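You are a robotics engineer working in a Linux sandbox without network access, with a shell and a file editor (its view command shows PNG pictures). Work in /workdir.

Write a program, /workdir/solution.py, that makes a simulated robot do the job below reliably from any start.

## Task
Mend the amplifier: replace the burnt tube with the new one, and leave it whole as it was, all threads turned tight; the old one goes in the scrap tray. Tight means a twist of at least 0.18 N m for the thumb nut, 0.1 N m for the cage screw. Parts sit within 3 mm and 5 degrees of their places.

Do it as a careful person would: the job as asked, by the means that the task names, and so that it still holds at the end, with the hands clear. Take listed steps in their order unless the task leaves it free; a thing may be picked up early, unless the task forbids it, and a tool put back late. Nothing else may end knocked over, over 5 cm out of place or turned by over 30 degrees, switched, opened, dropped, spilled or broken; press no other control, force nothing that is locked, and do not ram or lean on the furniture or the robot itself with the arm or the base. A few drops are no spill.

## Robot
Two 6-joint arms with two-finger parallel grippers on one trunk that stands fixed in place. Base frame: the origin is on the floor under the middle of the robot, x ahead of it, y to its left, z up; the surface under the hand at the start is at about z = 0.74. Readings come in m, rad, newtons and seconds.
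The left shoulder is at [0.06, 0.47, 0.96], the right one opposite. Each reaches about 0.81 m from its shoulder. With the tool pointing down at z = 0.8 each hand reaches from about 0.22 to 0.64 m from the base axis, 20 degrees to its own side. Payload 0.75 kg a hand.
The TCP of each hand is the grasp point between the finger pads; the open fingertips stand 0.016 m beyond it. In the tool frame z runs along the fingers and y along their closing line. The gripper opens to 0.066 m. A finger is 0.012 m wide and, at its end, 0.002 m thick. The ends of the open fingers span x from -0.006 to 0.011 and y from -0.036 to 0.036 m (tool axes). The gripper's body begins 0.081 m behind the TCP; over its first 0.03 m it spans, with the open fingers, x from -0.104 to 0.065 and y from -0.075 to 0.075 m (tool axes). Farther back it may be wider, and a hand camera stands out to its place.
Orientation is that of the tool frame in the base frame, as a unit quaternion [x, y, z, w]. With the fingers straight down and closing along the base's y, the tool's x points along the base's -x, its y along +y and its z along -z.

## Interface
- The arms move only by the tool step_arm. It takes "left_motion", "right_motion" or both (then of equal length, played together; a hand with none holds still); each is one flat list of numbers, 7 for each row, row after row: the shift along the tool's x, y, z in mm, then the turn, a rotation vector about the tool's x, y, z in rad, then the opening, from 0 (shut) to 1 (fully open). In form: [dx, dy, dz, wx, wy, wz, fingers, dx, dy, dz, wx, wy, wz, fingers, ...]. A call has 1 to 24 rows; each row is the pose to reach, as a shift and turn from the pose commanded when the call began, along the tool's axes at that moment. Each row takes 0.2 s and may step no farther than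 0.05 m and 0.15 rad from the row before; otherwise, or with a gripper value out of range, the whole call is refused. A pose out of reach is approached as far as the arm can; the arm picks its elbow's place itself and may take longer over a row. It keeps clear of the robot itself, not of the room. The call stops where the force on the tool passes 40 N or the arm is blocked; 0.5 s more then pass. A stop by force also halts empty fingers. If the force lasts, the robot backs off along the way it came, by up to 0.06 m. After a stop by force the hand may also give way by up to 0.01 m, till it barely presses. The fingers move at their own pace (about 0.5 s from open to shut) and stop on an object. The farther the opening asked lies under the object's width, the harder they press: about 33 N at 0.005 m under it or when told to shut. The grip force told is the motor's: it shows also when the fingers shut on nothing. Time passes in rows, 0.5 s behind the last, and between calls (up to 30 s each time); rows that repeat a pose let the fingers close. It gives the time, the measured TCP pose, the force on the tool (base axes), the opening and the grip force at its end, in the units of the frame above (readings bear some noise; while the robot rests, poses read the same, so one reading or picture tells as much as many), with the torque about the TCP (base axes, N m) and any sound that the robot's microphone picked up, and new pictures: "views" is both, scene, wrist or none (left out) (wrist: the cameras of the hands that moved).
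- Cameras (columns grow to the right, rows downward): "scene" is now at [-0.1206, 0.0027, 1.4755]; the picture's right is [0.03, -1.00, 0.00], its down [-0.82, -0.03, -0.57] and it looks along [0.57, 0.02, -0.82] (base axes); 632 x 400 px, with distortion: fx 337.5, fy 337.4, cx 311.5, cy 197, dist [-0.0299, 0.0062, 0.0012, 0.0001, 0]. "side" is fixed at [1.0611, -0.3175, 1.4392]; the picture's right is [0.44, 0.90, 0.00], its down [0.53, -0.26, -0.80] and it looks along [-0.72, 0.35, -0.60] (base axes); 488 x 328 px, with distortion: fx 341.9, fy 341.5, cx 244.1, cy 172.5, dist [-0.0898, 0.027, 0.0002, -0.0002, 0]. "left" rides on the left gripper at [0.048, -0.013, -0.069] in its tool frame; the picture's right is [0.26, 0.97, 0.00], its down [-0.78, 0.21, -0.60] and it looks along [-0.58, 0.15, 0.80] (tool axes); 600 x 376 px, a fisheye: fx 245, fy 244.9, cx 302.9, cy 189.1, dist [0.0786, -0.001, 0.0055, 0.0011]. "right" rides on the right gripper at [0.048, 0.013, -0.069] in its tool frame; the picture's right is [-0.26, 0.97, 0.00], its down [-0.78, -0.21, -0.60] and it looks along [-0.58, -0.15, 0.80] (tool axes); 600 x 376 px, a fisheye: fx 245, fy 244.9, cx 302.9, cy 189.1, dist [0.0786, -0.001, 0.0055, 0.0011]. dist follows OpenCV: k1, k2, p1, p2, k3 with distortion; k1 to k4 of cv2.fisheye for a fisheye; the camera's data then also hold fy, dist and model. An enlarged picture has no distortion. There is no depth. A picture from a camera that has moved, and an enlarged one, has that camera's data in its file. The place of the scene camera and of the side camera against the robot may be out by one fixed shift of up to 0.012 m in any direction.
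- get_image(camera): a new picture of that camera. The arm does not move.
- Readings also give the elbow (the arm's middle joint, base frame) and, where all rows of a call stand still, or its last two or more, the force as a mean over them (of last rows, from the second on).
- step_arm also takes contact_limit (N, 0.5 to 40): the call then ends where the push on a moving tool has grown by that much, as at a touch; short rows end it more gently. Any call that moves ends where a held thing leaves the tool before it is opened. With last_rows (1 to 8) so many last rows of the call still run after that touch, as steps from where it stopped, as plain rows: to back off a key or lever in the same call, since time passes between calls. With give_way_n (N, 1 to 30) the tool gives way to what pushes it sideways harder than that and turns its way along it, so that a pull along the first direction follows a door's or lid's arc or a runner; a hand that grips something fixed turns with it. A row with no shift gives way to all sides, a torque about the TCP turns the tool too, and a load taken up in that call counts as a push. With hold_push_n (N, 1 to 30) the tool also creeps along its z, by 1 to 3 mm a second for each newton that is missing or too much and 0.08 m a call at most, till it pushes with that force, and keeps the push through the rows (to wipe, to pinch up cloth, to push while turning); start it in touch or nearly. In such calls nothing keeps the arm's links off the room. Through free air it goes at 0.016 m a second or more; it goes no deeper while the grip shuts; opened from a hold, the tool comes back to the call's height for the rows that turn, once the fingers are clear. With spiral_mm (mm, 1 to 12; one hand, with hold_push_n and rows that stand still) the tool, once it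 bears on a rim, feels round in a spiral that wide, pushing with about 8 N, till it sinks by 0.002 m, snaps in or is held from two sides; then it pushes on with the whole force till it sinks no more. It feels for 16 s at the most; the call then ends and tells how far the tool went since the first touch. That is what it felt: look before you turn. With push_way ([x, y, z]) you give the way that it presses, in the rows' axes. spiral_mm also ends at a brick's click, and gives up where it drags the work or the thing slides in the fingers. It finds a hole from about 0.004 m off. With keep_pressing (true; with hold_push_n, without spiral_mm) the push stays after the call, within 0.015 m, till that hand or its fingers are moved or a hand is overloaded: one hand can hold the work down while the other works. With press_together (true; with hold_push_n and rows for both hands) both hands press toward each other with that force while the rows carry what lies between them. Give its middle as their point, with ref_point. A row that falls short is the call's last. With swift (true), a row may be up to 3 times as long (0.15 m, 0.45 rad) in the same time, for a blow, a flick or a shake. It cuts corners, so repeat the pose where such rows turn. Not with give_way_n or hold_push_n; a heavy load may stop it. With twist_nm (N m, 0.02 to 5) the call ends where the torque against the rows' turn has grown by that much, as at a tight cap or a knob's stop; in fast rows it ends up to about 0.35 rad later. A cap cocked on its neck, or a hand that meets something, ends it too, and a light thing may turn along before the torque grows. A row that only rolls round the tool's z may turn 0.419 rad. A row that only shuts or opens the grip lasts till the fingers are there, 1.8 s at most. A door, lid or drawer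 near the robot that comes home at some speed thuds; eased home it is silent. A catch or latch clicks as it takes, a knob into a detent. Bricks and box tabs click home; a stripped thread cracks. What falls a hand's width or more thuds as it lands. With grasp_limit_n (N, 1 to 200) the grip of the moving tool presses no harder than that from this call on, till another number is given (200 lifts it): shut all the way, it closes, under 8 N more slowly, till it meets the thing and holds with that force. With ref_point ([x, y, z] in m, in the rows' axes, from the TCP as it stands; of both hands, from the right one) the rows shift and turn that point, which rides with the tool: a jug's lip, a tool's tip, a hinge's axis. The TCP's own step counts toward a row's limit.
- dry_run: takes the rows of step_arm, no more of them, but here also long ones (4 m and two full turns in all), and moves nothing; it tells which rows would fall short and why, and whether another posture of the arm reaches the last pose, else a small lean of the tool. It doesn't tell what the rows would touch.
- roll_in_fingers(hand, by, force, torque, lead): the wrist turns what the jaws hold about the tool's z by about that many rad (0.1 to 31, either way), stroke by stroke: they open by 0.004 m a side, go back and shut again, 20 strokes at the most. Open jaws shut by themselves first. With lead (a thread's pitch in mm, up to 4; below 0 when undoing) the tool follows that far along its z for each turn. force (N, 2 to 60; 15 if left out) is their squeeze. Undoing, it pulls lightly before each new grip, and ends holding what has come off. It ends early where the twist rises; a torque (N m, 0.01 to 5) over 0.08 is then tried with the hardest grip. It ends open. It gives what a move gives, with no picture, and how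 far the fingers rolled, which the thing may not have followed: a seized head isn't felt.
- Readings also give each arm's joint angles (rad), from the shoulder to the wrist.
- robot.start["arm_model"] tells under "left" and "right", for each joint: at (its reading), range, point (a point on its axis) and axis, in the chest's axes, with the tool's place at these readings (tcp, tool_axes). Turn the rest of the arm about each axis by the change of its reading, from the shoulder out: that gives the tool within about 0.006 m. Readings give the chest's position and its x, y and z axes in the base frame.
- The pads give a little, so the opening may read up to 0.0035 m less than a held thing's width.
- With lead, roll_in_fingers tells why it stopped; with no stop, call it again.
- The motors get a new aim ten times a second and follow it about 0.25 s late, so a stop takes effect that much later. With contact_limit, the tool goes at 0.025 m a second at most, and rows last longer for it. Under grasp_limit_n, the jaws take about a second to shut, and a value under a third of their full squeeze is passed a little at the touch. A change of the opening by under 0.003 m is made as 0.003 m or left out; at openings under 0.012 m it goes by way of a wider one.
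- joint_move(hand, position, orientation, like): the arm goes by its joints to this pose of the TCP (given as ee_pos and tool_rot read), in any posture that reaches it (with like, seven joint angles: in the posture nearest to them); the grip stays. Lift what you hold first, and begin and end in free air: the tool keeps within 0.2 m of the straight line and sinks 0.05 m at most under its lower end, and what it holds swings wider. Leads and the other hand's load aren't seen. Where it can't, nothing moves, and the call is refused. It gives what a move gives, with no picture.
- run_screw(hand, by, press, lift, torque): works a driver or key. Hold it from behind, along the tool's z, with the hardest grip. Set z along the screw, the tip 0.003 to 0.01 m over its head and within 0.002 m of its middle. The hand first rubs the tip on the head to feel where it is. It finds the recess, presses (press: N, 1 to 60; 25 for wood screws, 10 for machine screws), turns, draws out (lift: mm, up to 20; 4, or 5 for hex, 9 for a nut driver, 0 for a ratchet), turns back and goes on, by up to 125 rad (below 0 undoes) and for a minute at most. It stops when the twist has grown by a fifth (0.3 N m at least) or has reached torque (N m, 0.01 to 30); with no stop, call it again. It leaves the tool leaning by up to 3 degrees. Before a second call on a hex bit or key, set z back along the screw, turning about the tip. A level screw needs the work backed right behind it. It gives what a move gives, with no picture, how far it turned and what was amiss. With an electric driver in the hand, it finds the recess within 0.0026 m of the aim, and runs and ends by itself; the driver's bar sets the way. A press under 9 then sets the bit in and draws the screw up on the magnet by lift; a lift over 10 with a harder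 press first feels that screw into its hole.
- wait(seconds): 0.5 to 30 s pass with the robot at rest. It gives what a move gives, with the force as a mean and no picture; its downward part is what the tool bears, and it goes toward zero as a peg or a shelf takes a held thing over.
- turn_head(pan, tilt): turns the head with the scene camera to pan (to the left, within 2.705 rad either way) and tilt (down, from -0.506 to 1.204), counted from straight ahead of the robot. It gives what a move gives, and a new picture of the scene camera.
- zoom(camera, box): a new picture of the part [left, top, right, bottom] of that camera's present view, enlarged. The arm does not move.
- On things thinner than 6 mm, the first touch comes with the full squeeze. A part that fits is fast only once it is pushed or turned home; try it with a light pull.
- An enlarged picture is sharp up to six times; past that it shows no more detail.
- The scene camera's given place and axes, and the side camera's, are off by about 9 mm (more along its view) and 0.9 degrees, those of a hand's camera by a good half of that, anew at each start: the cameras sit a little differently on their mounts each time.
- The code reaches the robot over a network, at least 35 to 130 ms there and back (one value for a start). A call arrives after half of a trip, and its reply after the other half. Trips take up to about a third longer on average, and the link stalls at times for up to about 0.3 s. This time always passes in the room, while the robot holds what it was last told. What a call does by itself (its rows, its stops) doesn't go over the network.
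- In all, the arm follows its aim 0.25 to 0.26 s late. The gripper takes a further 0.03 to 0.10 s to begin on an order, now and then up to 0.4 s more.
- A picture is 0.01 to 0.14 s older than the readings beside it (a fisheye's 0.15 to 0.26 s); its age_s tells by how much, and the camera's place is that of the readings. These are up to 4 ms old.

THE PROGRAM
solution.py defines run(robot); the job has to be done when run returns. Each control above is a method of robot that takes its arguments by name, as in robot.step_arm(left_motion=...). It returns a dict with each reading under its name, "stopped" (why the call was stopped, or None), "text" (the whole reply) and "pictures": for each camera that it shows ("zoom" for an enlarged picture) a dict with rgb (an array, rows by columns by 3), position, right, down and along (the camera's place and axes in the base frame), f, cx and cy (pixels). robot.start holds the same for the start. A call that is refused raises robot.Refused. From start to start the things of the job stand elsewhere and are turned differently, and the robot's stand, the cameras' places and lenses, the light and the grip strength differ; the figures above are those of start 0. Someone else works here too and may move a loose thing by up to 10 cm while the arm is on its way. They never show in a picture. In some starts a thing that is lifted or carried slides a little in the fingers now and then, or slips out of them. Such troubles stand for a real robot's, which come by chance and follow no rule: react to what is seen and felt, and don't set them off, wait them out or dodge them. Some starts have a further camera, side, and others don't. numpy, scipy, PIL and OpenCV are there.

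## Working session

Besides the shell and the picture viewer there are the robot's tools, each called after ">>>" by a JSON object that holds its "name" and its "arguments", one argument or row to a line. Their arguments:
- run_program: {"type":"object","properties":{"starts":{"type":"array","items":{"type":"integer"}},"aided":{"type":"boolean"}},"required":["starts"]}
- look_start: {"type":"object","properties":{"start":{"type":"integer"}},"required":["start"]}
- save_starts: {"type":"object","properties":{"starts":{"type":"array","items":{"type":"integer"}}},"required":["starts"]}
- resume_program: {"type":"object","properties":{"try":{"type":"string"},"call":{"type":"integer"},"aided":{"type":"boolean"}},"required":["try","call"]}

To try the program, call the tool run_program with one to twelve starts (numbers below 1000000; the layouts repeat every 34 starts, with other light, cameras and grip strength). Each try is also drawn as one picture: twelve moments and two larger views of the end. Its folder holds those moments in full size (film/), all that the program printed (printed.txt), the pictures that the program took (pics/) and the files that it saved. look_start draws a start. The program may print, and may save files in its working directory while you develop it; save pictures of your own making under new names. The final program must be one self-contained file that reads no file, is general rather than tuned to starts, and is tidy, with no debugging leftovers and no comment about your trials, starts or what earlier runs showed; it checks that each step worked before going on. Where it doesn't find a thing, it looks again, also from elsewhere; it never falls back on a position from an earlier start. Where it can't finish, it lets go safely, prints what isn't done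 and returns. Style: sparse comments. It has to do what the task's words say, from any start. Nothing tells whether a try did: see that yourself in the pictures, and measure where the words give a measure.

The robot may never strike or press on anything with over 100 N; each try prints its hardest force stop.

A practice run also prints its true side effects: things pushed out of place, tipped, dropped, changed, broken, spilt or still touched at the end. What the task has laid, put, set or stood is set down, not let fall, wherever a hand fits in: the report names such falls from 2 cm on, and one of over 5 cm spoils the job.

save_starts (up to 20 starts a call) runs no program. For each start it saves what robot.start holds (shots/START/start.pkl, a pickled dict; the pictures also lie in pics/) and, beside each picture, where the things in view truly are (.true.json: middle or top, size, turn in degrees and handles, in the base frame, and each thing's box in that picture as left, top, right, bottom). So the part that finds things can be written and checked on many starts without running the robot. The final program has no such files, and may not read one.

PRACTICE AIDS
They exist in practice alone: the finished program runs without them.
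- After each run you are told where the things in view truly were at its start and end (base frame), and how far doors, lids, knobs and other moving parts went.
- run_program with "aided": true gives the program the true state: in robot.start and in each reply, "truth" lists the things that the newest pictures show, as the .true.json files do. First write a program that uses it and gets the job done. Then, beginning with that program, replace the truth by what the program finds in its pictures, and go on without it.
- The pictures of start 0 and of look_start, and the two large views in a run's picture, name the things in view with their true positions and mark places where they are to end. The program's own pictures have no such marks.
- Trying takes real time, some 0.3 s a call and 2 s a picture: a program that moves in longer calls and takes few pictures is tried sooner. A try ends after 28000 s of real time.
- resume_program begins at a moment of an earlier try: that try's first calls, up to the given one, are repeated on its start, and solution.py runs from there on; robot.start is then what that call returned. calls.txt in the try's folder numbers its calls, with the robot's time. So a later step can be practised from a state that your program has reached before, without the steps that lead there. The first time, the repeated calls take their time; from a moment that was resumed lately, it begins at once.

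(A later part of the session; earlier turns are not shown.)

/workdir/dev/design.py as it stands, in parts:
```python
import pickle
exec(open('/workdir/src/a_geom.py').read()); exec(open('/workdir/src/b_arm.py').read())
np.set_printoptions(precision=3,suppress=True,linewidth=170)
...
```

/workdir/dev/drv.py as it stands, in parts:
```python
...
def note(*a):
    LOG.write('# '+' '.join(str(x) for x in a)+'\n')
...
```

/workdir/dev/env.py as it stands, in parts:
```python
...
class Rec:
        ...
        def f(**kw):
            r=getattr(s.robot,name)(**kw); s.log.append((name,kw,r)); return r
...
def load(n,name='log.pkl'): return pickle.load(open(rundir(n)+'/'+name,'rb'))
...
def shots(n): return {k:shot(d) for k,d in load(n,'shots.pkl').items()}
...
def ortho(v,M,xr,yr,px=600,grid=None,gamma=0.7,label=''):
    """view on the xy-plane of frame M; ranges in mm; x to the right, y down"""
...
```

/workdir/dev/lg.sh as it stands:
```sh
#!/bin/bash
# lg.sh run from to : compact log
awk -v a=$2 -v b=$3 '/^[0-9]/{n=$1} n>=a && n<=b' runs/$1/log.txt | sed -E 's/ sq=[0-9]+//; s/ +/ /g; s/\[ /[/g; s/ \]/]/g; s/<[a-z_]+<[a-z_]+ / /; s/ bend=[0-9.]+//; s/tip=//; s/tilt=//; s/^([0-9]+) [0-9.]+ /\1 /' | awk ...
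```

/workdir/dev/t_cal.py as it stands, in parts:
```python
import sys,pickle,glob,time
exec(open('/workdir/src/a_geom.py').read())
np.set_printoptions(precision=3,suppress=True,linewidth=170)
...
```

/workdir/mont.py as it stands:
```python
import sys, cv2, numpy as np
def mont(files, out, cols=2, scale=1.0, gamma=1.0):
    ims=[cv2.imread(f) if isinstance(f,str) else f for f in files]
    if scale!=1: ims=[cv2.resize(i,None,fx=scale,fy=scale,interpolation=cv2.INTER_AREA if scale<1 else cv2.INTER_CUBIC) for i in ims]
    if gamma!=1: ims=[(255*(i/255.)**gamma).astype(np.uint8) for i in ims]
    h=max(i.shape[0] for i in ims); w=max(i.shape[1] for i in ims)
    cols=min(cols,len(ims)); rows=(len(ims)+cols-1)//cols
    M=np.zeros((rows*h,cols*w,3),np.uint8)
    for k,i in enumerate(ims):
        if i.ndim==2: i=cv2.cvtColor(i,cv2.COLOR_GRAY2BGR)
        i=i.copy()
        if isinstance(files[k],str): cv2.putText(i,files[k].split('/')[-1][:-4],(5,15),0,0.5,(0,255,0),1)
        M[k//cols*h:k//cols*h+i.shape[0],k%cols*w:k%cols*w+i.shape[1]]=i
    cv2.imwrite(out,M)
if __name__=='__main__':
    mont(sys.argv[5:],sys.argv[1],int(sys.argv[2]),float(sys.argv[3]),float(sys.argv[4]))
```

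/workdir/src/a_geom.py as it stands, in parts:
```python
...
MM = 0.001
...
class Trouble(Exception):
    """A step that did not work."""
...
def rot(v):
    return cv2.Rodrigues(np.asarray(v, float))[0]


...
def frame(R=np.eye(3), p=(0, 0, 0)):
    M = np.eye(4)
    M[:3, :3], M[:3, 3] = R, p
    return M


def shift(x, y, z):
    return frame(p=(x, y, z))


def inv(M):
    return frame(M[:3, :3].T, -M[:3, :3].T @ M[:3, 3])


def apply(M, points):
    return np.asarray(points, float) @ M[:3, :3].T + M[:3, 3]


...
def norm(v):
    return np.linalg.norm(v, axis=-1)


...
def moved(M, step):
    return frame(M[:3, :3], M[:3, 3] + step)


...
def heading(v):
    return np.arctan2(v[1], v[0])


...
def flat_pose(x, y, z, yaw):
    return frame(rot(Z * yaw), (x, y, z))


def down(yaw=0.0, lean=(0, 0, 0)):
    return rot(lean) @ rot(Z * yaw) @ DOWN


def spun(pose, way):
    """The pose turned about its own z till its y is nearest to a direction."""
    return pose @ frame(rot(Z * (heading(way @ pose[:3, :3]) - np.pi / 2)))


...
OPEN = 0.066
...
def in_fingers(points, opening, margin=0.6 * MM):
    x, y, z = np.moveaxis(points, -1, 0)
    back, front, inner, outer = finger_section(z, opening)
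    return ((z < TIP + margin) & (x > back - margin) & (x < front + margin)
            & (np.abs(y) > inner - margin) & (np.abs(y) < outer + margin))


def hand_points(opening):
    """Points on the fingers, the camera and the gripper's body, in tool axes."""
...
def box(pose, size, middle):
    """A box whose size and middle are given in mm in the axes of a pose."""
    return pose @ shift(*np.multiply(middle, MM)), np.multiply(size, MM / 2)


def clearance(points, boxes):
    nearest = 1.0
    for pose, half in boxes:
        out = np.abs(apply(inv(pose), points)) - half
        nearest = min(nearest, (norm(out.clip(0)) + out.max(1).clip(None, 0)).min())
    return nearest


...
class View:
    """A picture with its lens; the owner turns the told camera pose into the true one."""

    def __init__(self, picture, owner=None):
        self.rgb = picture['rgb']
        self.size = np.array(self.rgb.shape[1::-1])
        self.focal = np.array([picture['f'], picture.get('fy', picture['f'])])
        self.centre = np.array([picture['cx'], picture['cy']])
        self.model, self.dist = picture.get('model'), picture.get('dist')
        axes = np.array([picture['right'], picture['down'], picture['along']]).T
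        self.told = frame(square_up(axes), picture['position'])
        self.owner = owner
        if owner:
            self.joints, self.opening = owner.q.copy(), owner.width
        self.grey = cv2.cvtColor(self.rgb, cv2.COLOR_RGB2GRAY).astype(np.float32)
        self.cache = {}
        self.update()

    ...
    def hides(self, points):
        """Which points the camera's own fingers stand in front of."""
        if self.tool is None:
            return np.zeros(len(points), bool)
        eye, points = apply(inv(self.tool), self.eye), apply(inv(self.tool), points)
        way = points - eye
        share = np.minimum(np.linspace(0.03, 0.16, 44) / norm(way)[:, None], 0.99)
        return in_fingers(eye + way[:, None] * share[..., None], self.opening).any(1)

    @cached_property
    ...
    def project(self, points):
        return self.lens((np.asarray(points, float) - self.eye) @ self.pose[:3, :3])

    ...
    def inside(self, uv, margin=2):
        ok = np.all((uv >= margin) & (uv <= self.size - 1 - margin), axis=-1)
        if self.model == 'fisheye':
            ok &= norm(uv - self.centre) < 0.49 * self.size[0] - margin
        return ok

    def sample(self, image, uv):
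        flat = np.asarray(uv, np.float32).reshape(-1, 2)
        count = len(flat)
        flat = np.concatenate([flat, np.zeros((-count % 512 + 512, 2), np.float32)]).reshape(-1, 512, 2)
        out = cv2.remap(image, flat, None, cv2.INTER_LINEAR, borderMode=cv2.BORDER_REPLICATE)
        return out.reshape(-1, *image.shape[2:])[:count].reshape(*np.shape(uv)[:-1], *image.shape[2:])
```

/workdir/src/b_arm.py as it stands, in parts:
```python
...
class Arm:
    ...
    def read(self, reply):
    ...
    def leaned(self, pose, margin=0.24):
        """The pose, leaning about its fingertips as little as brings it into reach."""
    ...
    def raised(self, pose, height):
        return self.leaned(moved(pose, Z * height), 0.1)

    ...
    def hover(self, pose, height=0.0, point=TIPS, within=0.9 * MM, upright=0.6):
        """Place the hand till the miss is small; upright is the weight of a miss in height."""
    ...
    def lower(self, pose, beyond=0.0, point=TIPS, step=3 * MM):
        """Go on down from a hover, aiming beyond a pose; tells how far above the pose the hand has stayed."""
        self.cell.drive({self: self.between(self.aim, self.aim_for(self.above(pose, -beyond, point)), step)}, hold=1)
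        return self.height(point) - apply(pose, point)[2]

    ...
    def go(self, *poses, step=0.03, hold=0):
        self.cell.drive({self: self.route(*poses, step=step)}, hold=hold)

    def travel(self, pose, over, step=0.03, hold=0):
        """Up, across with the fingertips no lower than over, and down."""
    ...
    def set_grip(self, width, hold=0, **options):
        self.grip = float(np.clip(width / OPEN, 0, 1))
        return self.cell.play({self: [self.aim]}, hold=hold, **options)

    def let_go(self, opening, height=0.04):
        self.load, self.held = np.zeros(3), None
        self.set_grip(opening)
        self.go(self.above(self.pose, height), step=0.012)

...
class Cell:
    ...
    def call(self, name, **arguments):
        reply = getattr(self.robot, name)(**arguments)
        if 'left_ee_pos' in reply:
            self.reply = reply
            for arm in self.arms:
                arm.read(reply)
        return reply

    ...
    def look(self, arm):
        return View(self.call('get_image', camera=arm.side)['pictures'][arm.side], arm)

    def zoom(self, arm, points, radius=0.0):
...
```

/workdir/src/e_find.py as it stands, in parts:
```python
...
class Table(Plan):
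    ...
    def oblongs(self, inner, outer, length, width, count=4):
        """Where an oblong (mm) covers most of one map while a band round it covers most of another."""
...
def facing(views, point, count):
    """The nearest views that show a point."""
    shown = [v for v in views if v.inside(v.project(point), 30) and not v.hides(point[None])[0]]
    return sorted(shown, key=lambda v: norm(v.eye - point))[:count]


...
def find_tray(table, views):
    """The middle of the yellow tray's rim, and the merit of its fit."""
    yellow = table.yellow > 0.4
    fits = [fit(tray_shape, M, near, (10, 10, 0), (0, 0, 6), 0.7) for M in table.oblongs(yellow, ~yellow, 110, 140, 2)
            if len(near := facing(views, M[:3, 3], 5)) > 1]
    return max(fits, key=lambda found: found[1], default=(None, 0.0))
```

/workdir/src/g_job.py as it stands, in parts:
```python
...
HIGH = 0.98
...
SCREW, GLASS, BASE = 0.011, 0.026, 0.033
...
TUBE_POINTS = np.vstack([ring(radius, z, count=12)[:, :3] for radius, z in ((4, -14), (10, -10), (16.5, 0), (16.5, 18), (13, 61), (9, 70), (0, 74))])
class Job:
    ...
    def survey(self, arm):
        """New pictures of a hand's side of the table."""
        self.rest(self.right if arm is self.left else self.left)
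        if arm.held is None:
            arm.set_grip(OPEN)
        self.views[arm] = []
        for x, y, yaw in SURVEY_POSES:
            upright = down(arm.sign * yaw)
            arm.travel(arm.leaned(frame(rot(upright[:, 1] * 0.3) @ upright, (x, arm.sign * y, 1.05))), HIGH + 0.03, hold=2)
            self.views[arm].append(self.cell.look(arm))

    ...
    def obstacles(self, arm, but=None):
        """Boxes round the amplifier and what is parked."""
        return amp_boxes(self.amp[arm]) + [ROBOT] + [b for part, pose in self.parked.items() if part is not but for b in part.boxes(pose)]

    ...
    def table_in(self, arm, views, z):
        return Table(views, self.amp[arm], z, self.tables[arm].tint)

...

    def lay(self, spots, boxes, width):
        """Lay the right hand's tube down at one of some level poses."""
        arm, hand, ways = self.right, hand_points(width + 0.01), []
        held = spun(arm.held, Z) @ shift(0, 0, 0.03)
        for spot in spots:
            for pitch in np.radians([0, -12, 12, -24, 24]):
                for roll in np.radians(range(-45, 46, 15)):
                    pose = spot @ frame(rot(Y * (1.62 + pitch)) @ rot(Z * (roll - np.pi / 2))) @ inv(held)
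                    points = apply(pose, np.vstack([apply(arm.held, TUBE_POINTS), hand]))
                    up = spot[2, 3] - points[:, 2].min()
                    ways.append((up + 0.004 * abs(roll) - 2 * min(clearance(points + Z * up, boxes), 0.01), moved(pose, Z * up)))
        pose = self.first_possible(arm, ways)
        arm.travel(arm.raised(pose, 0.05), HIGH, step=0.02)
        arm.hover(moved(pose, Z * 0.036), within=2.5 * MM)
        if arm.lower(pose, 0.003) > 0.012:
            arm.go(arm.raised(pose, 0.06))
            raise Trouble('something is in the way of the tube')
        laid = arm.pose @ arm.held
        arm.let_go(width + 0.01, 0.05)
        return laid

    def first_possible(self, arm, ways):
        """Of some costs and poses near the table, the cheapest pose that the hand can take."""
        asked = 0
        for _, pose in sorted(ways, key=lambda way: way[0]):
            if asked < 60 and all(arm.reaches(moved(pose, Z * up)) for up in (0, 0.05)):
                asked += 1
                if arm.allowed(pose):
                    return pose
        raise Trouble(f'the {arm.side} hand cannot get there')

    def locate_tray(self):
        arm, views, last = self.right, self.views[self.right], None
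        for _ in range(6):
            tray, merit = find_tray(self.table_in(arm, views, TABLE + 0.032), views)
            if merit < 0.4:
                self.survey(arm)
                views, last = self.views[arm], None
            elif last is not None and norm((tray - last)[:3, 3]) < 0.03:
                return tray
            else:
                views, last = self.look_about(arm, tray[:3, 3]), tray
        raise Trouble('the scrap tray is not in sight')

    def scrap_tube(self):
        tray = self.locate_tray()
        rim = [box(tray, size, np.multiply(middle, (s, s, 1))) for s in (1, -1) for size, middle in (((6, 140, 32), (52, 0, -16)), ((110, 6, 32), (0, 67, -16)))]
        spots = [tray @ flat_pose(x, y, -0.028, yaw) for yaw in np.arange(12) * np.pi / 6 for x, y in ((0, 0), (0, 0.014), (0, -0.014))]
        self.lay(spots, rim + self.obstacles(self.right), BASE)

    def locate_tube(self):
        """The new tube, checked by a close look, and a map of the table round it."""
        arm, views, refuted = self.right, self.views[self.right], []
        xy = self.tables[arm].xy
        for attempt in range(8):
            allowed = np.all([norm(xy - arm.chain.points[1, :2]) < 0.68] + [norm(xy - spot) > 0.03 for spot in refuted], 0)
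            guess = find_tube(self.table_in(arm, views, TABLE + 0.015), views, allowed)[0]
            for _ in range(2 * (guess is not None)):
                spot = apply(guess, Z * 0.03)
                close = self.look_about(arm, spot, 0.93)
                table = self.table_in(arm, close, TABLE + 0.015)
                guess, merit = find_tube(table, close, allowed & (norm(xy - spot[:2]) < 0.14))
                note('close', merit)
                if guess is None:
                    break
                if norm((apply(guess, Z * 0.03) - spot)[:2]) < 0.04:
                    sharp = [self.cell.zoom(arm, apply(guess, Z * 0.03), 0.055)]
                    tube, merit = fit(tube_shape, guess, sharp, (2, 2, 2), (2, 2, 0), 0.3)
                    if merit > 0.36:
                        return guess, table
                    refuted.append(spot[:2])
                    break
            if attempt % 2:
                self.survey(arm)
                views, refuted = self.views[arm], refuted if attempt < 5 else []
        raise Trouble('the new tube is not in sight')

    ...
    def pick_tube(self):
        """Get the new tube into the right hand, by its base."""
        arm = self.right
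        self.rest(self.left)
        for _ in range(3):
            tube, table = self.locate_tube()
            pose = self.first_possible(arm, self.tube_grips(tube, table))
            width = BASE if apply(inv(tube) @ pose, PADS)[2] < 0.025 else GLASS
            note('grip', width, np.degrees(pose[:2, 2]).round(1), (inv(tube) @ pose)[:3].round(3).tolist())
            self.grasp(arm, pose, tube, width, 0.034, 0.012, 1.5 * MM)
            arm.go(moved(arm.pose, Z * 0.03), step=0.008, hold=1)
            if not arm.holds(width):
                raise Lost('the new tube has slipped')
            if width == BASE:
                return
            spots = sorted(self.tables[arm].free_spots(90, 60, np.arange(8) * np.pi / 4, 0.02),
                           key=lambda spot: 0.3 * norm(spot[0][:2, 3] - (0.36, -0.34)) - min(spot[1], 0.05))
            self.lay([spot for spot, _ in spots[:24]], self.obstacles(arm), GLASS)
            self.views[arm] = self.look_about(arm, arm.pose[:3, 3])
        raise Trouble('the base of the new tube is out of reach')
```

View /workdir/v/a.png

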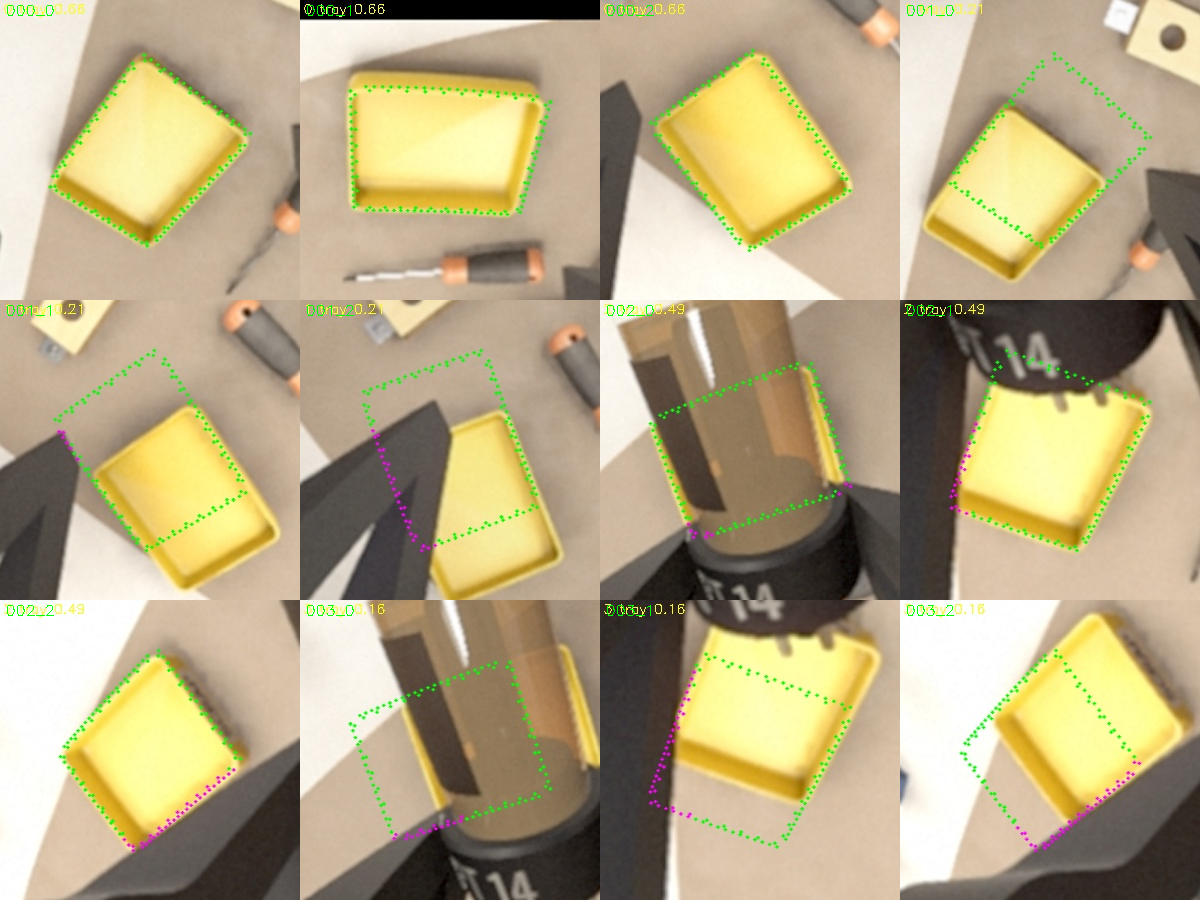

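```bash
cd /workdir && python3 - <<'E'
p='src/a_geom.py'; s=open(p).read()
s=s.replace('''    def __init__(self, picture, owner=None):
        self.rgb = picture['rgb']''','''    tube = None

    def __init__(self, picture, owner=None):
        self.rgb = picture['rgb']''')
s=s.replace('''        """Which points the camera's own fingers stand in front of."""''','''        """Which points the camera's own fingers, or a tube in them, stand in front of."""''')
s=s.replace('''        return in_fingers(eye + way[:, None] * share[..., None], self.opening).any(1)
''','''        samples = eye + way[:, None] * share[..., None]
        hidden = in_fingers(samples, self.opening)
        if self.tube is not None:
            samples = apply(inv(self.tube), samples)
            hidden |= (norm(samples[..., :2]) < 0.018) & (np.abs(samples[..., 2] - 0.031) < 0.046)
        return hidden.any(1)
''')
open(p,'w').write(s)
p='src/b_arm.py'; s=open(p).read()
s=s.replace('''        return View(self.call('get_image', camera=arm.side)['pictures'][arm.side], arm)
''','''        view = View(self.call('get_image', camera=arm.side)['pictures'][arm.side], arm)
        view.tube = arm.held
        return view
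''')
open(p,'w').write(s)
p='src/e_find.py'; s=open(p).read()
s=s.replace('''    fits = [fit(tray_shape, M, near, (10, 10, 0), (0, 0, 6), 0.7) for M in table.oblongs(yellow, ~yellow, 110, 140, 2)
            if len(near := facing(views, M[:3, 3], 5)) > 1]
''','''    fits = [fit(tray_shape, M, near, (14, 14, 0), (0, 0, 8), 0.7)
            for M in table.oblongs(yellow, ~yellow, 110, 140, 2) if (near := facing(views, M[:3, 3], 5))]
''')
open(p,'w').write(s)
p='src/g_job.py'; s=open(p).read()
s=s.replace('''        if arm.held is None:
            arm.set_grip(OPEN)
        views = []
''','''        arm.set_grip(OPEN)
        views = []
''')
a=s.index('    def lay('); b=s.index('    def first_possible')
s=s[:a]+'''    def bring_down(self, spots, boxes, width):
        """Lower the right hand's tube till it lies at one of some level poses."""
        arm, hand, ways = self.right, hand_points(width + 0.01), []
        held = spun(arm.held, Z) @ shift(0, 0, 0.03)
        for spot in spots:
            for pitch in np.radians([0, -12, 12, -24, 24]):
                for roll in np.radians(range(-45, 46, 15)):
                    pose = spot @ frame(rot(Y * (1.62 + pitch)) @ rot(Z * (roll - np.pi / 2))) @ inv(held)
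                    points = apply(pose, np.vstack([apply(arm.held, TUBE_POINTS), hand]))
                    up = spot[2, 3] - points[:, 2].min()
                    ways.append((up + 0.004 * abs(roll) - 2 * min(clearance(points + Z * up, boxes), 0.01), moved(pose, Z * up)))
        pose = self.first_possible(arm, ways)
        arm.travel(arm.raised(pose, 0.05), HIGH, step=0.02)
        arm.hover(moved(pose, Z * 0.036), within=2.5 * MM)
        if arm.lower(pose, 0.003) > 0.012:
            arm.go(arm.raised(pose, 0.06))
            raise Trouble('something is in the way of the tube')

'''+s[b:]
a=s.index('    def locate_tray'); b=s.index('    def locate_tube')
s=s[:a]+'''    def locate_tray(self):
        """The tray as it stands now, seen past the tube in the right hand."""
        arm = self.right
        see = lambda views: find_tray(self.table_in(arm, views, TABLE + 0.032), views)
        tray, merit = see(self.views[arm])
        if merit > 0.35:
            yaw = heading(tray[:3, 3] - arm.chain.points[1]) - np.pi / 2
            arm.travel(arm.leaned(frame(down(yaw), tray[:3, 3] + Z * 0.21) @ shift(-0.05, -0.13, 0)), HIGH, hold=2)
            tray, merit = see([self.cell.look(arm)])
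        if merit < 0.45:
            self.survey(arm)
            tray, merit = see(self.views[arm])
        if merit < 0.35:
            raise Trouble('the scrap tray is not in sight')
        return tray

    def scrap_tube(self):
        arm, tray = self.right, self.locate_tray()
        rim = [box(tray, size, np.multiply(middle, (s, s, 1))) for s in (1, -1) for size, middle in (((6, 140, 32), (52, 0, -16)), ((110, 6, 32), (0, 67, -16)))]
        spots = [tray @ flat_pose(0, y, -0.028, yaw) for yaw in np.arange(12) * np.pi / 6 for y in (0, 0.014, -0.014)]
        self.bring_down(spots, rim + self.obstacles(arm), BASE)
        view = self.cell.look(arm)
        floor = apply(tray, np.mgrid[-0.046:0.047:0.004, -0.062:0.063:0.004, -0.028:-0.027].reshape(3, -1).T)
        uv = view.project(floor[view.inside(view.project(floor)) & ~view.hides(floor)])
        _, green, blue = np.log(view.sample(view.rgb, uv) + 14.0).T
        note('yellow', len(uv), np.percentile(green - blue - self.tables[arm].tint[1], [10, 30, 50, 90]))
        if np.mean(green - blue - self.tables[arm].tint[1] > 0.25) < 0.7:
            arm.go(arm.raised(arm.pose, 0.06))
            raise Trouble('the scrap tray is not under the tube')
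        arm.let_go(BASE + 0.01, 0.05)

'''+s[b:]
s=s.replace('''            self.lay([spot for spot, _ in spots[:24]], self.obstacles(arm), GLASS)
''','''            self.bring_down([spot for spot, _ in spots[:24]], self.obstacles(arm), GLASS)
            arm.let_go(GLASS + 0.01, 0.05)
''')
open(p,'w').write(s)
E
```

```text
(no output)
```

>>> {"name": "resume_program", "arguments": {
  "try": "048_start68",
  "call": 308,
  "aided": true
}}

```text
start 68: the program ran to its end; ended at 662 s after 65 calls; force stops 0; side effects: pa tube new is still touched; picture: runs/050_start68/film.png
truly, at the start (base frame, m): tube retainer bar middle [0.409, 0.134, 0.879], turned -90.0 degrees; tube cage middle [0.409, 0.11, 0.873], turned -90.0 degrees; rectifier tube middle [0.409, 0.044, 0.838], turned -90.0 degrees; tube middle [0.409, 0.098, 0.842], turned -90.0 degrees; tube middle [0.317, -0.064, 0.755], turned 11.0 degrees; thumb nut middle [0.409, 0.134, 0.893], turned -90.0 degrees; cage screw middle [0.409, 0.218, 0.916], turned -90.0 degrees; cage screw middle [0.409, 0.002, 0.916], turned -90.0 degrees; burnt tube middle [0.409, 0.17, 0.842], turned -90.0 degrees; scrap top [0.47, -0.274, 0.744], turned -108.0 degrees; tube power amplifier middle [0.445, 0.11, 0.829], turned -90.0 degrees; cross screwdriver middle [0.497, -0.129, 0.755], turned -6.0 degrees; scrap tray middle [0.47, -0.274, 0.756], turned -108.0 degrees; leaflet middle [0.702, 0.244, 0.873], turned -76.0 degrees
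truly, at the end (base frame, m): tube retainer bar middle [0.296, 0.346, 0.746], turned 0.0 degrees; tube cage middle [0.434, 0.495, 0.817], turned 0.0 degrees; rectifier tube middle [0.409, 0.044, 0.838], turned -90.0 degrees; tube middle [0.409, 0.098, 0.842], turned -90.0 degrees; tube middle [0.281, 0.022, 1.017], turned -122.0 degrees; thumb nut middle [0.446, 0.361, 0.748], turned -31.0 degrees; cage screw middle [0.325, 0.495, 0.86], turned 133.0 degrees; cage screw middle [0.541, 0.496, 0.86], turned 118.0 degrees; burnt tube middle [0.461, -0.278, 0.759], turned -117.0 degrees; scrap top [0.47, -0.274, 0.744], turned -108.0 degrees; tube power amplifier middle [0.445, 0.11, 0.829], turned -90.0 degrees; cross screwdriver middle [0.497, -0.129, 0.755], turned -6.0 degrees; scrap tray middle [0.47, -0.274, 0.756], turned -108.0 degrees
restored /workdir/runs/048_start68/ck_545.3_pass_over.pkl
scrap ok t=595 n=26 real=59
pick ok t=639 n=53 real=95
show ok t=662 n=65 real=120
```

```bash
cd /workdir && dev/lg.sh 050_start68 0 70 | cut -c1-150; ls runs/050_start68/f | tail -5; rm -f v/a.png; python3 mont.py v/a.png 3 1 1 runs/050_start68/s/*.jpg $(ls runs/050_start68/f/*.jpg | tail -4)
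```

```text
# ===== scrap
1 l go n=19 [299.1 379. 1044.] [-0.3 -0.1] q6=-0.128 w=66.1 F=[1.4 -1.3 -0.3] 
# fit0 tray_shape v=5 at [467.1 -275.8 772.] moved [-1.9 0.2 0.] [0. 0. -2.6] merit 0.66
# fit1 tray_shape v=5 at [418.7 -259.9 772.] moved [0.7 -1.9 0.] [0. 0. 1.3] merit 0.22
2 r go n=16 [371.7 -375.9 963.7] [-0.3 -0.3] q6=1.454 w=31.2 F=[-0.7 1.9 5.7] 
3 get_image look 
4 l go n=1 [300. 380.1 1043.2] [0. 0.1] q6=-0.126 w=66.1 F=[7.9 -3.7 5.3] 
5 r go n=24 [427.5 -413.3 1028.2] [7.7 -10.7] q6=-1.142 w=30.8 F=[-9.1 -0.9 -2.2] 
6 r go n=8 [443.9 -423.3 1033.] [9.8 -13.7] q6=-1.847 w=30.8 F=[-13.7 -2. -6.] 
7 get_image look 
8 r go n=14 [438.3 -246.2 1035.7] [-6.1 -15.6] q6=-0.597 w=30.8 F=[-18.7 -13. -9.9] 
9 get_image look 
10 r go n=12 [303.3 -104.9 1030.8] [12. -12.1] q6=-1.269 w=30.8 F=[4.4 9.3 0.7] 
11 get_image look 
12 r go n=15 [257.3 -122.6 1033.4] [-10.5 -13.2] q6=0.180 w=30.8 F=[1.3 2.5 4.5] 
13 get_image look 
14 r go n=8 [264.9 -261.3 1032.5] [-16.2 -5.4] q6=0.450 w=30.8 F=[11.5 11.1 4.6] 
15 get_image look 
16 r go n=8 [266.5 -416.8 1034.5] [-15.1 8.] q6=0.634 w=30.8 F=[13.2 1.2 2.] 
17 get_image look 
# fit2 tray_shape v=1 at [467.3 -271.6 772.] moved [1.3 1.4 0.] [0. 0. 2.] merit 0.71
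# fit3 tray_shape v=2 at [517.4 -291.3 772.] moved [0.4 -0.3 0.] [0. 0. 3.2] merit 0.25
18 dry_run allowed every row is in reach
19 r go n=24 [490.5 -278.2 800.2] [2.7 -0.7] q6=0.798 w=30.8 F=[2.3 0.1 5.1] 
20 r place n=6 [490.3 -278.2 786.2] [2.6 -0.7] q6=0.804 w=30.8 F=[1.6 1.2 5.4]  miss [-0.2 -0.9 -1.] bias [-0.1 -0.4 -0.6]
21 r lower n=15 [490.2 -278.5 748.3] [2.7 -0.5] q6=0.807 w=30.8 F=[4.2 2.5 10.1] 
22 get_image look<scrap_tube 
# yellow 200 [0.4621 0.6814 0.8002 1.0086]
23 r set_grip n=1 [490. -279. 747.1] [2.8 -0.4] q6=0.806 w=42.9 F=[1.8 1.9 5.4] 
24 r go n=5 [488.5 -279.7 792.3] [-0.4 -1.8] q6=0.797 w=42.9 F=[0.9 1.6 -8.8] 
25 get_image 
# hand laid [('burnt tube', [0.461, -0.278, 0.759], -117.0, 94), ('scrap tray', [0.47, -0.274, 0.756], -108.0, 0)]
26 wait 
# ===== pick
27 l go n=1 [300.3 379.2 1041.8] [-0.7 0.2] q6=-0.130 w=66.1 F=[-7.5 1.8 -5.2] 
# fit4 tube_shape v=2 at [397.7 -143.1 760.3] moved [-14.5 2.8 2.4] [-0.5 -1.8 -11.] merit 0.24
# fit5 tube_shape v=2 at [394.2 -141.4 760.8] moved [-3.5 1.6 0.5] [-0.6 0. -10.4] merit 0.32
# fit6 tube_shape v=2 at [730.3 -523.9 758.7] moved [0.3 4.1 -0.3] [0. 0. 0.] merit 0.18
# fit7 tube_shape v=2 at [730.3 -523.9 758.7] moved [0. 0. 0.] [0. 0. 0.] merit 0.17
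# fit8 tube_shape v=2 at [746.9 -536.6 758.8] moved [1.9 6.4 -0.2] [0. 0. 0.] merit 0.20
# fit9 tube_shape v=2 at [747. -536. 758.8] moved [0.1 0.6 0.] [0. 0. 0.] merit 0.20
28 r set_grip n=1 [488.7 -279.7 794.3] [-0.5 -1.7] q6=0.795 w=65.7 F=[6.7 3.7 -7.5] 
29 r go n=22 [423.8 -139.8 930.9] [-0. -0.] q6=2.098 w=65.7 F=[3. 1.4 6.2] 
30 get_image look 
31 r roll n=7 [423.3 -139.4 927.9] [-0.1 0.1] q6=0.005 w=65.7 F=[-4.6 -4.4 0.7] 
32 get_image look 
33 r roll n=7 [422.9 -139.7 926.7] [-0.3 0.] q6=-2.094 w=65.7 F=[-1. -1.1 1.5] 
34 get_image look 
# fit10 tube_shape v=3 at [397.6 -131.8 760.9] moved [-14.7 -2.9 3.] [0.3 -2.5 3.2] merit 0.36
# fit11 tube_shape v=3 at [398.4 -132.3 761.2] moved [0.9 -0.5 0.3] [0.2 -1.2 -0.2] merit 0.30
# fit12 tube_shape v=3 at [470.9 -129.3 756.9] moved [-6.9 -6.2 -1.] [0.7 2.5 -9.] merit 0.40
# fit13 tube_shape v=3 at [471.1 -129.9 755.9] moved [0.2 -0.6 -1.1] [0.1 0.4 -0.9] merit 0.37
# fit14 tube_shape v=2 at [336.7 -111.4 759.] moved [-4.7 -1.9 1.1] [-0.5 -1. -7.1] merit 0.32
# fit15 tube_shape v=2 at [336.6 -111.4 759.4] moved [-0.2 -0.1 0.4] [-0.2 -0.1 -0.3] merit 0.31
# fit16 tube_shape v=2 at [302.5 -46.5 757.7] moved [-6. 6.1 -0.2] [1. 0.5 1.] merit 0.47
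# fit17 tube_shape v=2 at [300.2 -42.7 758.6] moved [-2.4 3.7 0.9] [-0.6 -0.6 1.8] merit 0.47
# fit18 tube_shape v=2 at [388.5 -265.4 757.2] moved [-0. 0.4 -0.8] [0.1 -0.1 -0.9] merit 0.19
# fit19 tube_shape v=2 at [389.6 -259.6 755.4] moved [1.1 5.8 -1.8] [-0.3 -0. -1.5] merit 0.20
# fit20 tube_shape v=3 at [408.2 -201. 757.] moved [2.7 1.2 -1.] [-0. 0.2 -1.9] merit 0.18
# fit21 tube_shape v=3 at [407.7 -201.2 756.4] moved [-0.5 -0.1 -0.6] [0.1 -0.1 0.4] merit 0.18
# fit22 tube_shape v=3 at [389.4 -156.2 758.1] moved [5.6 5.9 0.1] [0.6 -1.1 -3.3] merit 0.11
# fit23 tube_shape v=3 at [389.8 -156. 758.1] moved [0.4 0.2 0.] [-0. 0. -0.1] merit 0.10
# fit24 tube_shape v=3 at [428.1 -116. 759.1] moved [-6.1 3.8 1.2] [-0.8 0.4 3.8] merit 0.17
# fit25 tube_shape v=3 at [427.6 -115.9 759.7] moved [-0.4 0.1 0.6] [-0.4 0.3 1.3] merit 0.15
# fit26 tube_shape v=2 at [491.1 -303.4 759.1] moved [4.1 -9.4 0.1] [0. 0. 0.] merit 0.14
# fit27 tube_shape v=2 at [491.6 -303.3 759.] moved [0.5 0.1 -0.1] [0. 0. 0.] merit 0.12
# close 0.4716413564312278
35 r set_grip n=1 [422.7 -139.8 926.4] [-0.3 0.] q6=-2.096 w=65.7 F=[-3.5 -4.2 0.3] 
36 r go n=12 [314.6 -66.9 929.9] [-0.1 -0.1] q6=-2.096 w=65.7 F=[3.1 3.6 4.5] 
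37 get_image look 
38 r roll n=7 [315. -67.1 928.] [0. -0.1] q6=-0.005 w=65.7 F=[-0.9 -0.3 2.3] 
39 get_image look 
40 r roll n=7 [315.2 -67.7 927.6] [0. -0.4] q6=2.098 w=65.7 F=[0.9 2. 4.1] 
41 get_image look 
# fit28 tube_shape v=3 at [335. -103.4 758.] moved [3.1 -10.4 0.] [1.5 0.7 -3.7] merit 0.30
# fit29 tube_shape v=3 at [333.9 -102.9 757.4] moved [-1.1 0.4 -0.5] [0.2 0.1 -0.4] merit 0.27
# fit30 tube_shape v=3 at [300.4 -41.1 757.6] moved [6.2 -2. -0.3] [-1.2 -0.6 -2.6] merit 0.45
# fit31 tube_shape v=3 at [300.3 -41.1 756.5] moved [-0.1 -0. -1.2] [-0.1 -0.1 0.1] merit 0.43
# fit32 tube_shape v=3 at [330.5 -116.5 756.1] moved [-0.4 18.2 -1.8] [-1.1 -0.7 -5.6] merit 0.23
# fit33 tube_shape v=3 at [330.5 -111.6 755.4] moved [0. 4.9 -0.7] [-0.9 -0.2 -2.1] merit 0.21
# fit34 tube_shape v=3 at [324.5 -72.4 760.7] moved [-0.6 -3.2 2.8] [-0.2 0.1 -1.8] merit 0.24
# fit35 tube_shape v=3 at [324.1 -72.6 761.7] moved [-0.4 -0.2 1.] [-0.3 -0.1 0.6] merit 0.21
# fit36 tube_shape v=2 at [430.5 -139.4 755.3] moved [0.2 -2.1 -2.6] [-0.7 0.5 5.] merit 0.27
# fit37 tube_shape v=2 at [435.8 -135.3 756.1] moved [5.3 4.1 0.8] [0.3 -0.3 -2.3] merit 0.20
# fit38 tube_shape v=2 at [441.9 -90.3 757.7] moved [0.2 -17.7 -0.2] [-1. 0.2 -0.3] merit 0.16
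# fit39 tube_shape v=2 at [440.9 -89.9 757.5] moved [-1. 0.4 -0.3] [-0.1 -0.1 1.5] merit 0.17
# fit40 tube_shape v=3 at [309.7 -62.2 757.8] moved [0.5 -1.3 -0.1] [-1.6 -1.1 -5.1] merit 0.31
# fit41 tube_shape v=3 at [309.3 -62.3 758.4] moved [-0.5 -0.1 0.6] [0.6 -0. -1.3] merit 0.29
# fit42 tube_shape v=2 at [280.5 10.4 757.1] moved [-6.2 9.5 -0.8] [1. 0.9 -5.2] merit 0.15
# fit43 tube_shape v=2 at [279.9 10.3 756.8] moved [-0.7 -0.1 -0.3] [0.8 0.1 0.9] merit 0.11
# fit44 tube_shape v=2 at [495.1 42.6 759.7] moved [14.1 9.6 0.7] [0. 0. 0.] merit 0.22
# fit45 tube_shape v=2 at [497.3 44.1 759.5] moved [2.2 1.5 -0.2] [0. 0. 0.] merit 0.23
# fit46 tube_shape v=2 at [508. 48.4 760.6] moved [9. 6.4 1.6] [0. 0. 0.] merit 0.32
# fit47 tube_shape v=2 at [509.4 48.7 760.6] moved [1.4 0.3 -0.] [0. 0. 0.] merit 0.33
# close 0.4296276817669027
42 zoom zoom 
# fit48 tube_shape v=1 at [301.4 -41.8 755.] moved [1.2 -0.6 -1.4] [0.3 0.2 -0.2] merit 0.40
43 dry_run allowed right hand would fall short: row 8, 9, 10, 11 (row 8: joint 6 at its end (1 is at the shoulder); short by 0.003 m and 2.112 rad; an
# grip 0.033 [8.1 9.4] [[-0.0, 0.211, 0.977, -0.009], [0.0, -0.977, 0.211, -0.002], [1.0, -0.0, 0.0, 0.007]]
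44 r set_grip n=1 [314.9 -67.9 926.9] [-0.1 -0.4] q6=2.102 w=44.8 F=[-3. -4.4 -0.7] 
45 r go n=24 [306.7 -49.9 975.2] [5.4 4.9] q6=-0.414 w=44.8 F=[11.8 19. 3.3] 
46 r go n=12 [305. -44.8 799.] [6.5 6.7] q6=-0.992 w=44.8 F=[1.4 1. 5.9] 
47 r place n=6 [304.6 -45.6 784.9] [6.9 7.4] q6=-0.986 w=44.8 F=[1.6 2.2 6.3]  miss [0.3 0. -1.8] bias [0.1 0. -1.5]
48 r lower n=7 [306. -44.4 749.5] [8.1 9.4] q6=-0.960 w=44.8 F=[2.4 2.6 5.9] 
49 r place n=7 [304.6 -44.4 750.1] [8.4 9.5] q6=-0.953 w=44.8 F=[1.4 1.9 6.5]  miss [0.3 -1.1 -1.1] bias [0.2 -0.7 -2.2]
50 r set_grip n=1 [304.7 -44.3 749.9] [8.2 9.7] q6=-0.966 w=31.5 F=[0.3 2.3 8.6] 
51 r go<pick_tube n=5 [304.4 -45.8 775.8] [7.9 9.1] q6=-0.972 w=31.5 F=[0. 0.2 -11.1] 
52 get_image 
# hand picked [('tube', [0.409, 0.098, 0.842], -90.0, 0), ('tube', [0.317, -0.065, 0.781], 13.0, 94)]
# [0.3165 -0.0676 0.7808]
53 wait 
# ===== show
54 r go n=24 [296.4 -28.1 1013.3] [1.6 19.9] q6=0.005 w=31.5 F=[10.9 17.4 3.7] 
55 r go n=24 [281.3 7.9 1008.1] [-0.1 40.1] q6=2.202 w=31.5 F=[2.5 1.9 4.7] 
56 r go n=2 [280.5 8. 999.8] [0.1 40.2] q6=2.176 w=31.5 F=[2.1 -0.6 5.3] 
# [[0.216 -0.9764 -0.0042 0.2805]
 [0.689 0.1493 0.7093 -0.0005]
 [-0.6919 -0.1561 0.7049 1.0006]
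 [0. 0. 0. 1.]]
57 l set_grip n=1 [301.4 379. 1041.8] [-0.6 -0.] q6=-0.129 w=66.1 F=[-1.1 0.3 0.3] 
58 l go<travel n=21 [280.9 66.9 1063.1] [0. -40.5] q6=2.145 w=66.1 F=[-4.7 6.6 -1.3] 
# 2.1449709581117453
59 l roll n=2 [281.4 66.5 1063.4] [0.1 -40.6] q6=2.145 w=66.1 F=[-3. 6.5 0.2] 
60 zoom zoom 
# fit49 tube_shape v=1 at [280.3 0.5 1000.3] moved [-0.2 0.9 -0.4] [-0.4 0.4 -0.4] merit 0.62
61 l roll n=5 [282. 63.8 1063.5] [0.5 -40.9] q6=0.578 w=66.1 F=[-3.8 3.7 0.] 
62 zoom zoom 
# fit50 tube_shape v=1 at [280.7 2. 998.4] moved [0.2 2.5 -2.3] [-0.4 -0.6 0.6] merit 0.58
63 l roll n=5 [280.9 64.1 1062.9] [0.1 -40.7] q6=-0.986 w=66.1 F=[-8.5 9.7 -6.] 
64 zoom zoom 
# fit51 tube_shape v=1 at [280.8 0.9 999.5] moved [0.3 1.3 -1.1] [-1.7 0.3 -0.3] merit 0.76
65 wait 
047_1.jpg
048_0.jpg
049_0.jpg
050_0.jpg
051_0.jpg
```

View /workdir/v/a.png

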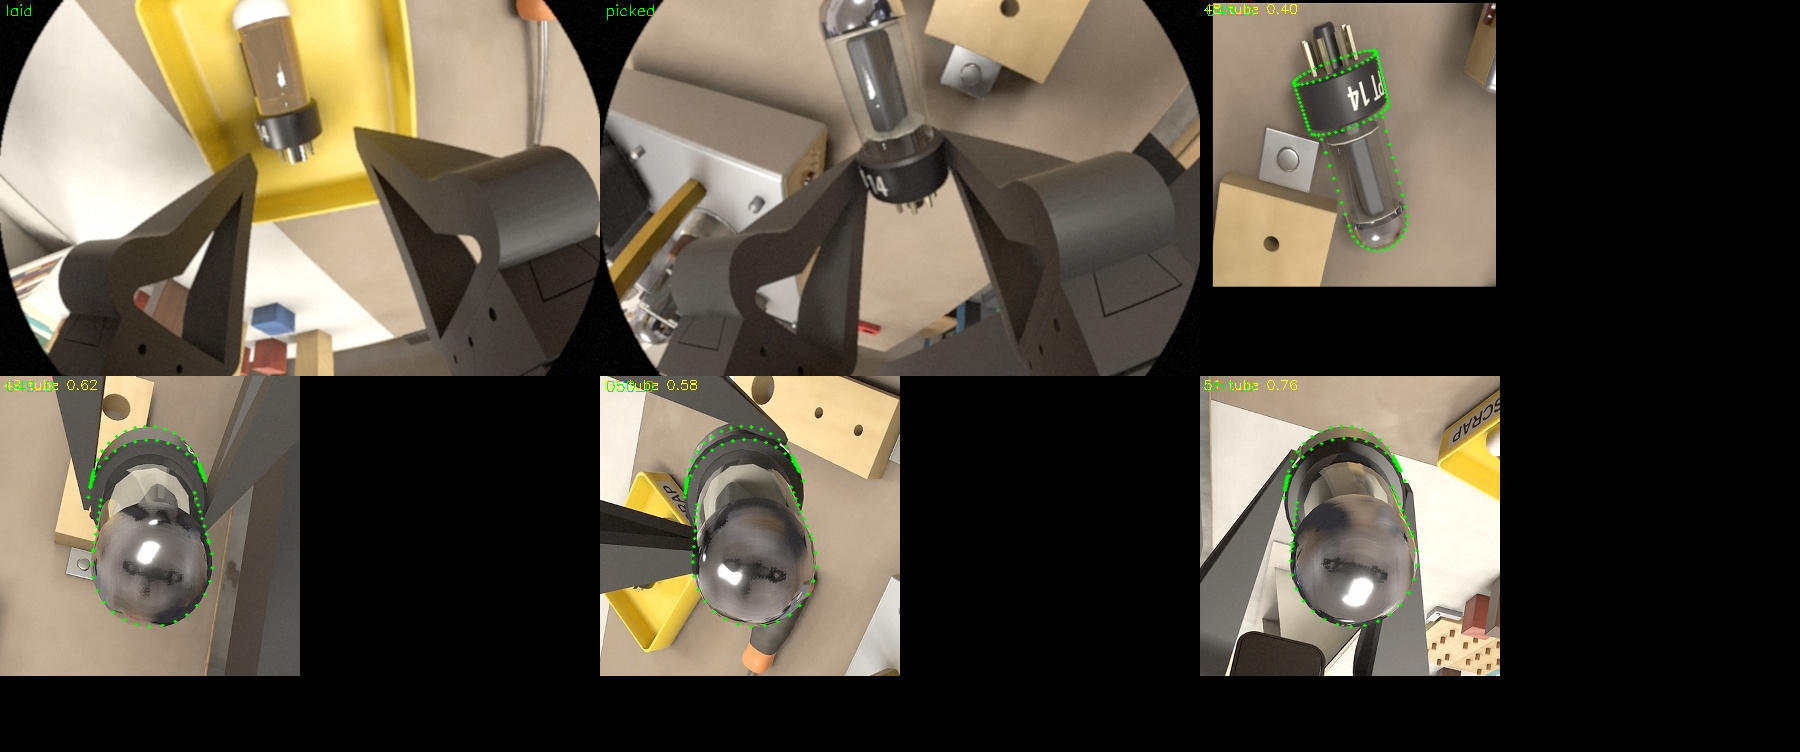

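```bash
cd /workdir && ls runs/050_start68/pics | head; python3 - <<'E'
exec(open('dev/env.py').read())
import glob
F=load(50,'fits.pkl'); S=shots(50); f=F[48]; v=S[f['views'][0]]; M=f['pose']
P=spun(M,v.eye-M[:3,3]); 
im=ortho(v,P@frame(np.c_[Z,X,Y]),(-20,80),(-25,25),900,10)
fs=sorted(glob.glob('runs/050_start68/pics/*.png')); mont([im,cv2.imread(fs[0])],'v/a.png',2)
E
```

```text
359_right.json
359_right.png
363_right.json
363_right.png
365_right.json
365_right.png
367_right.json
367_right.png
370_right.json
370_right.png
```

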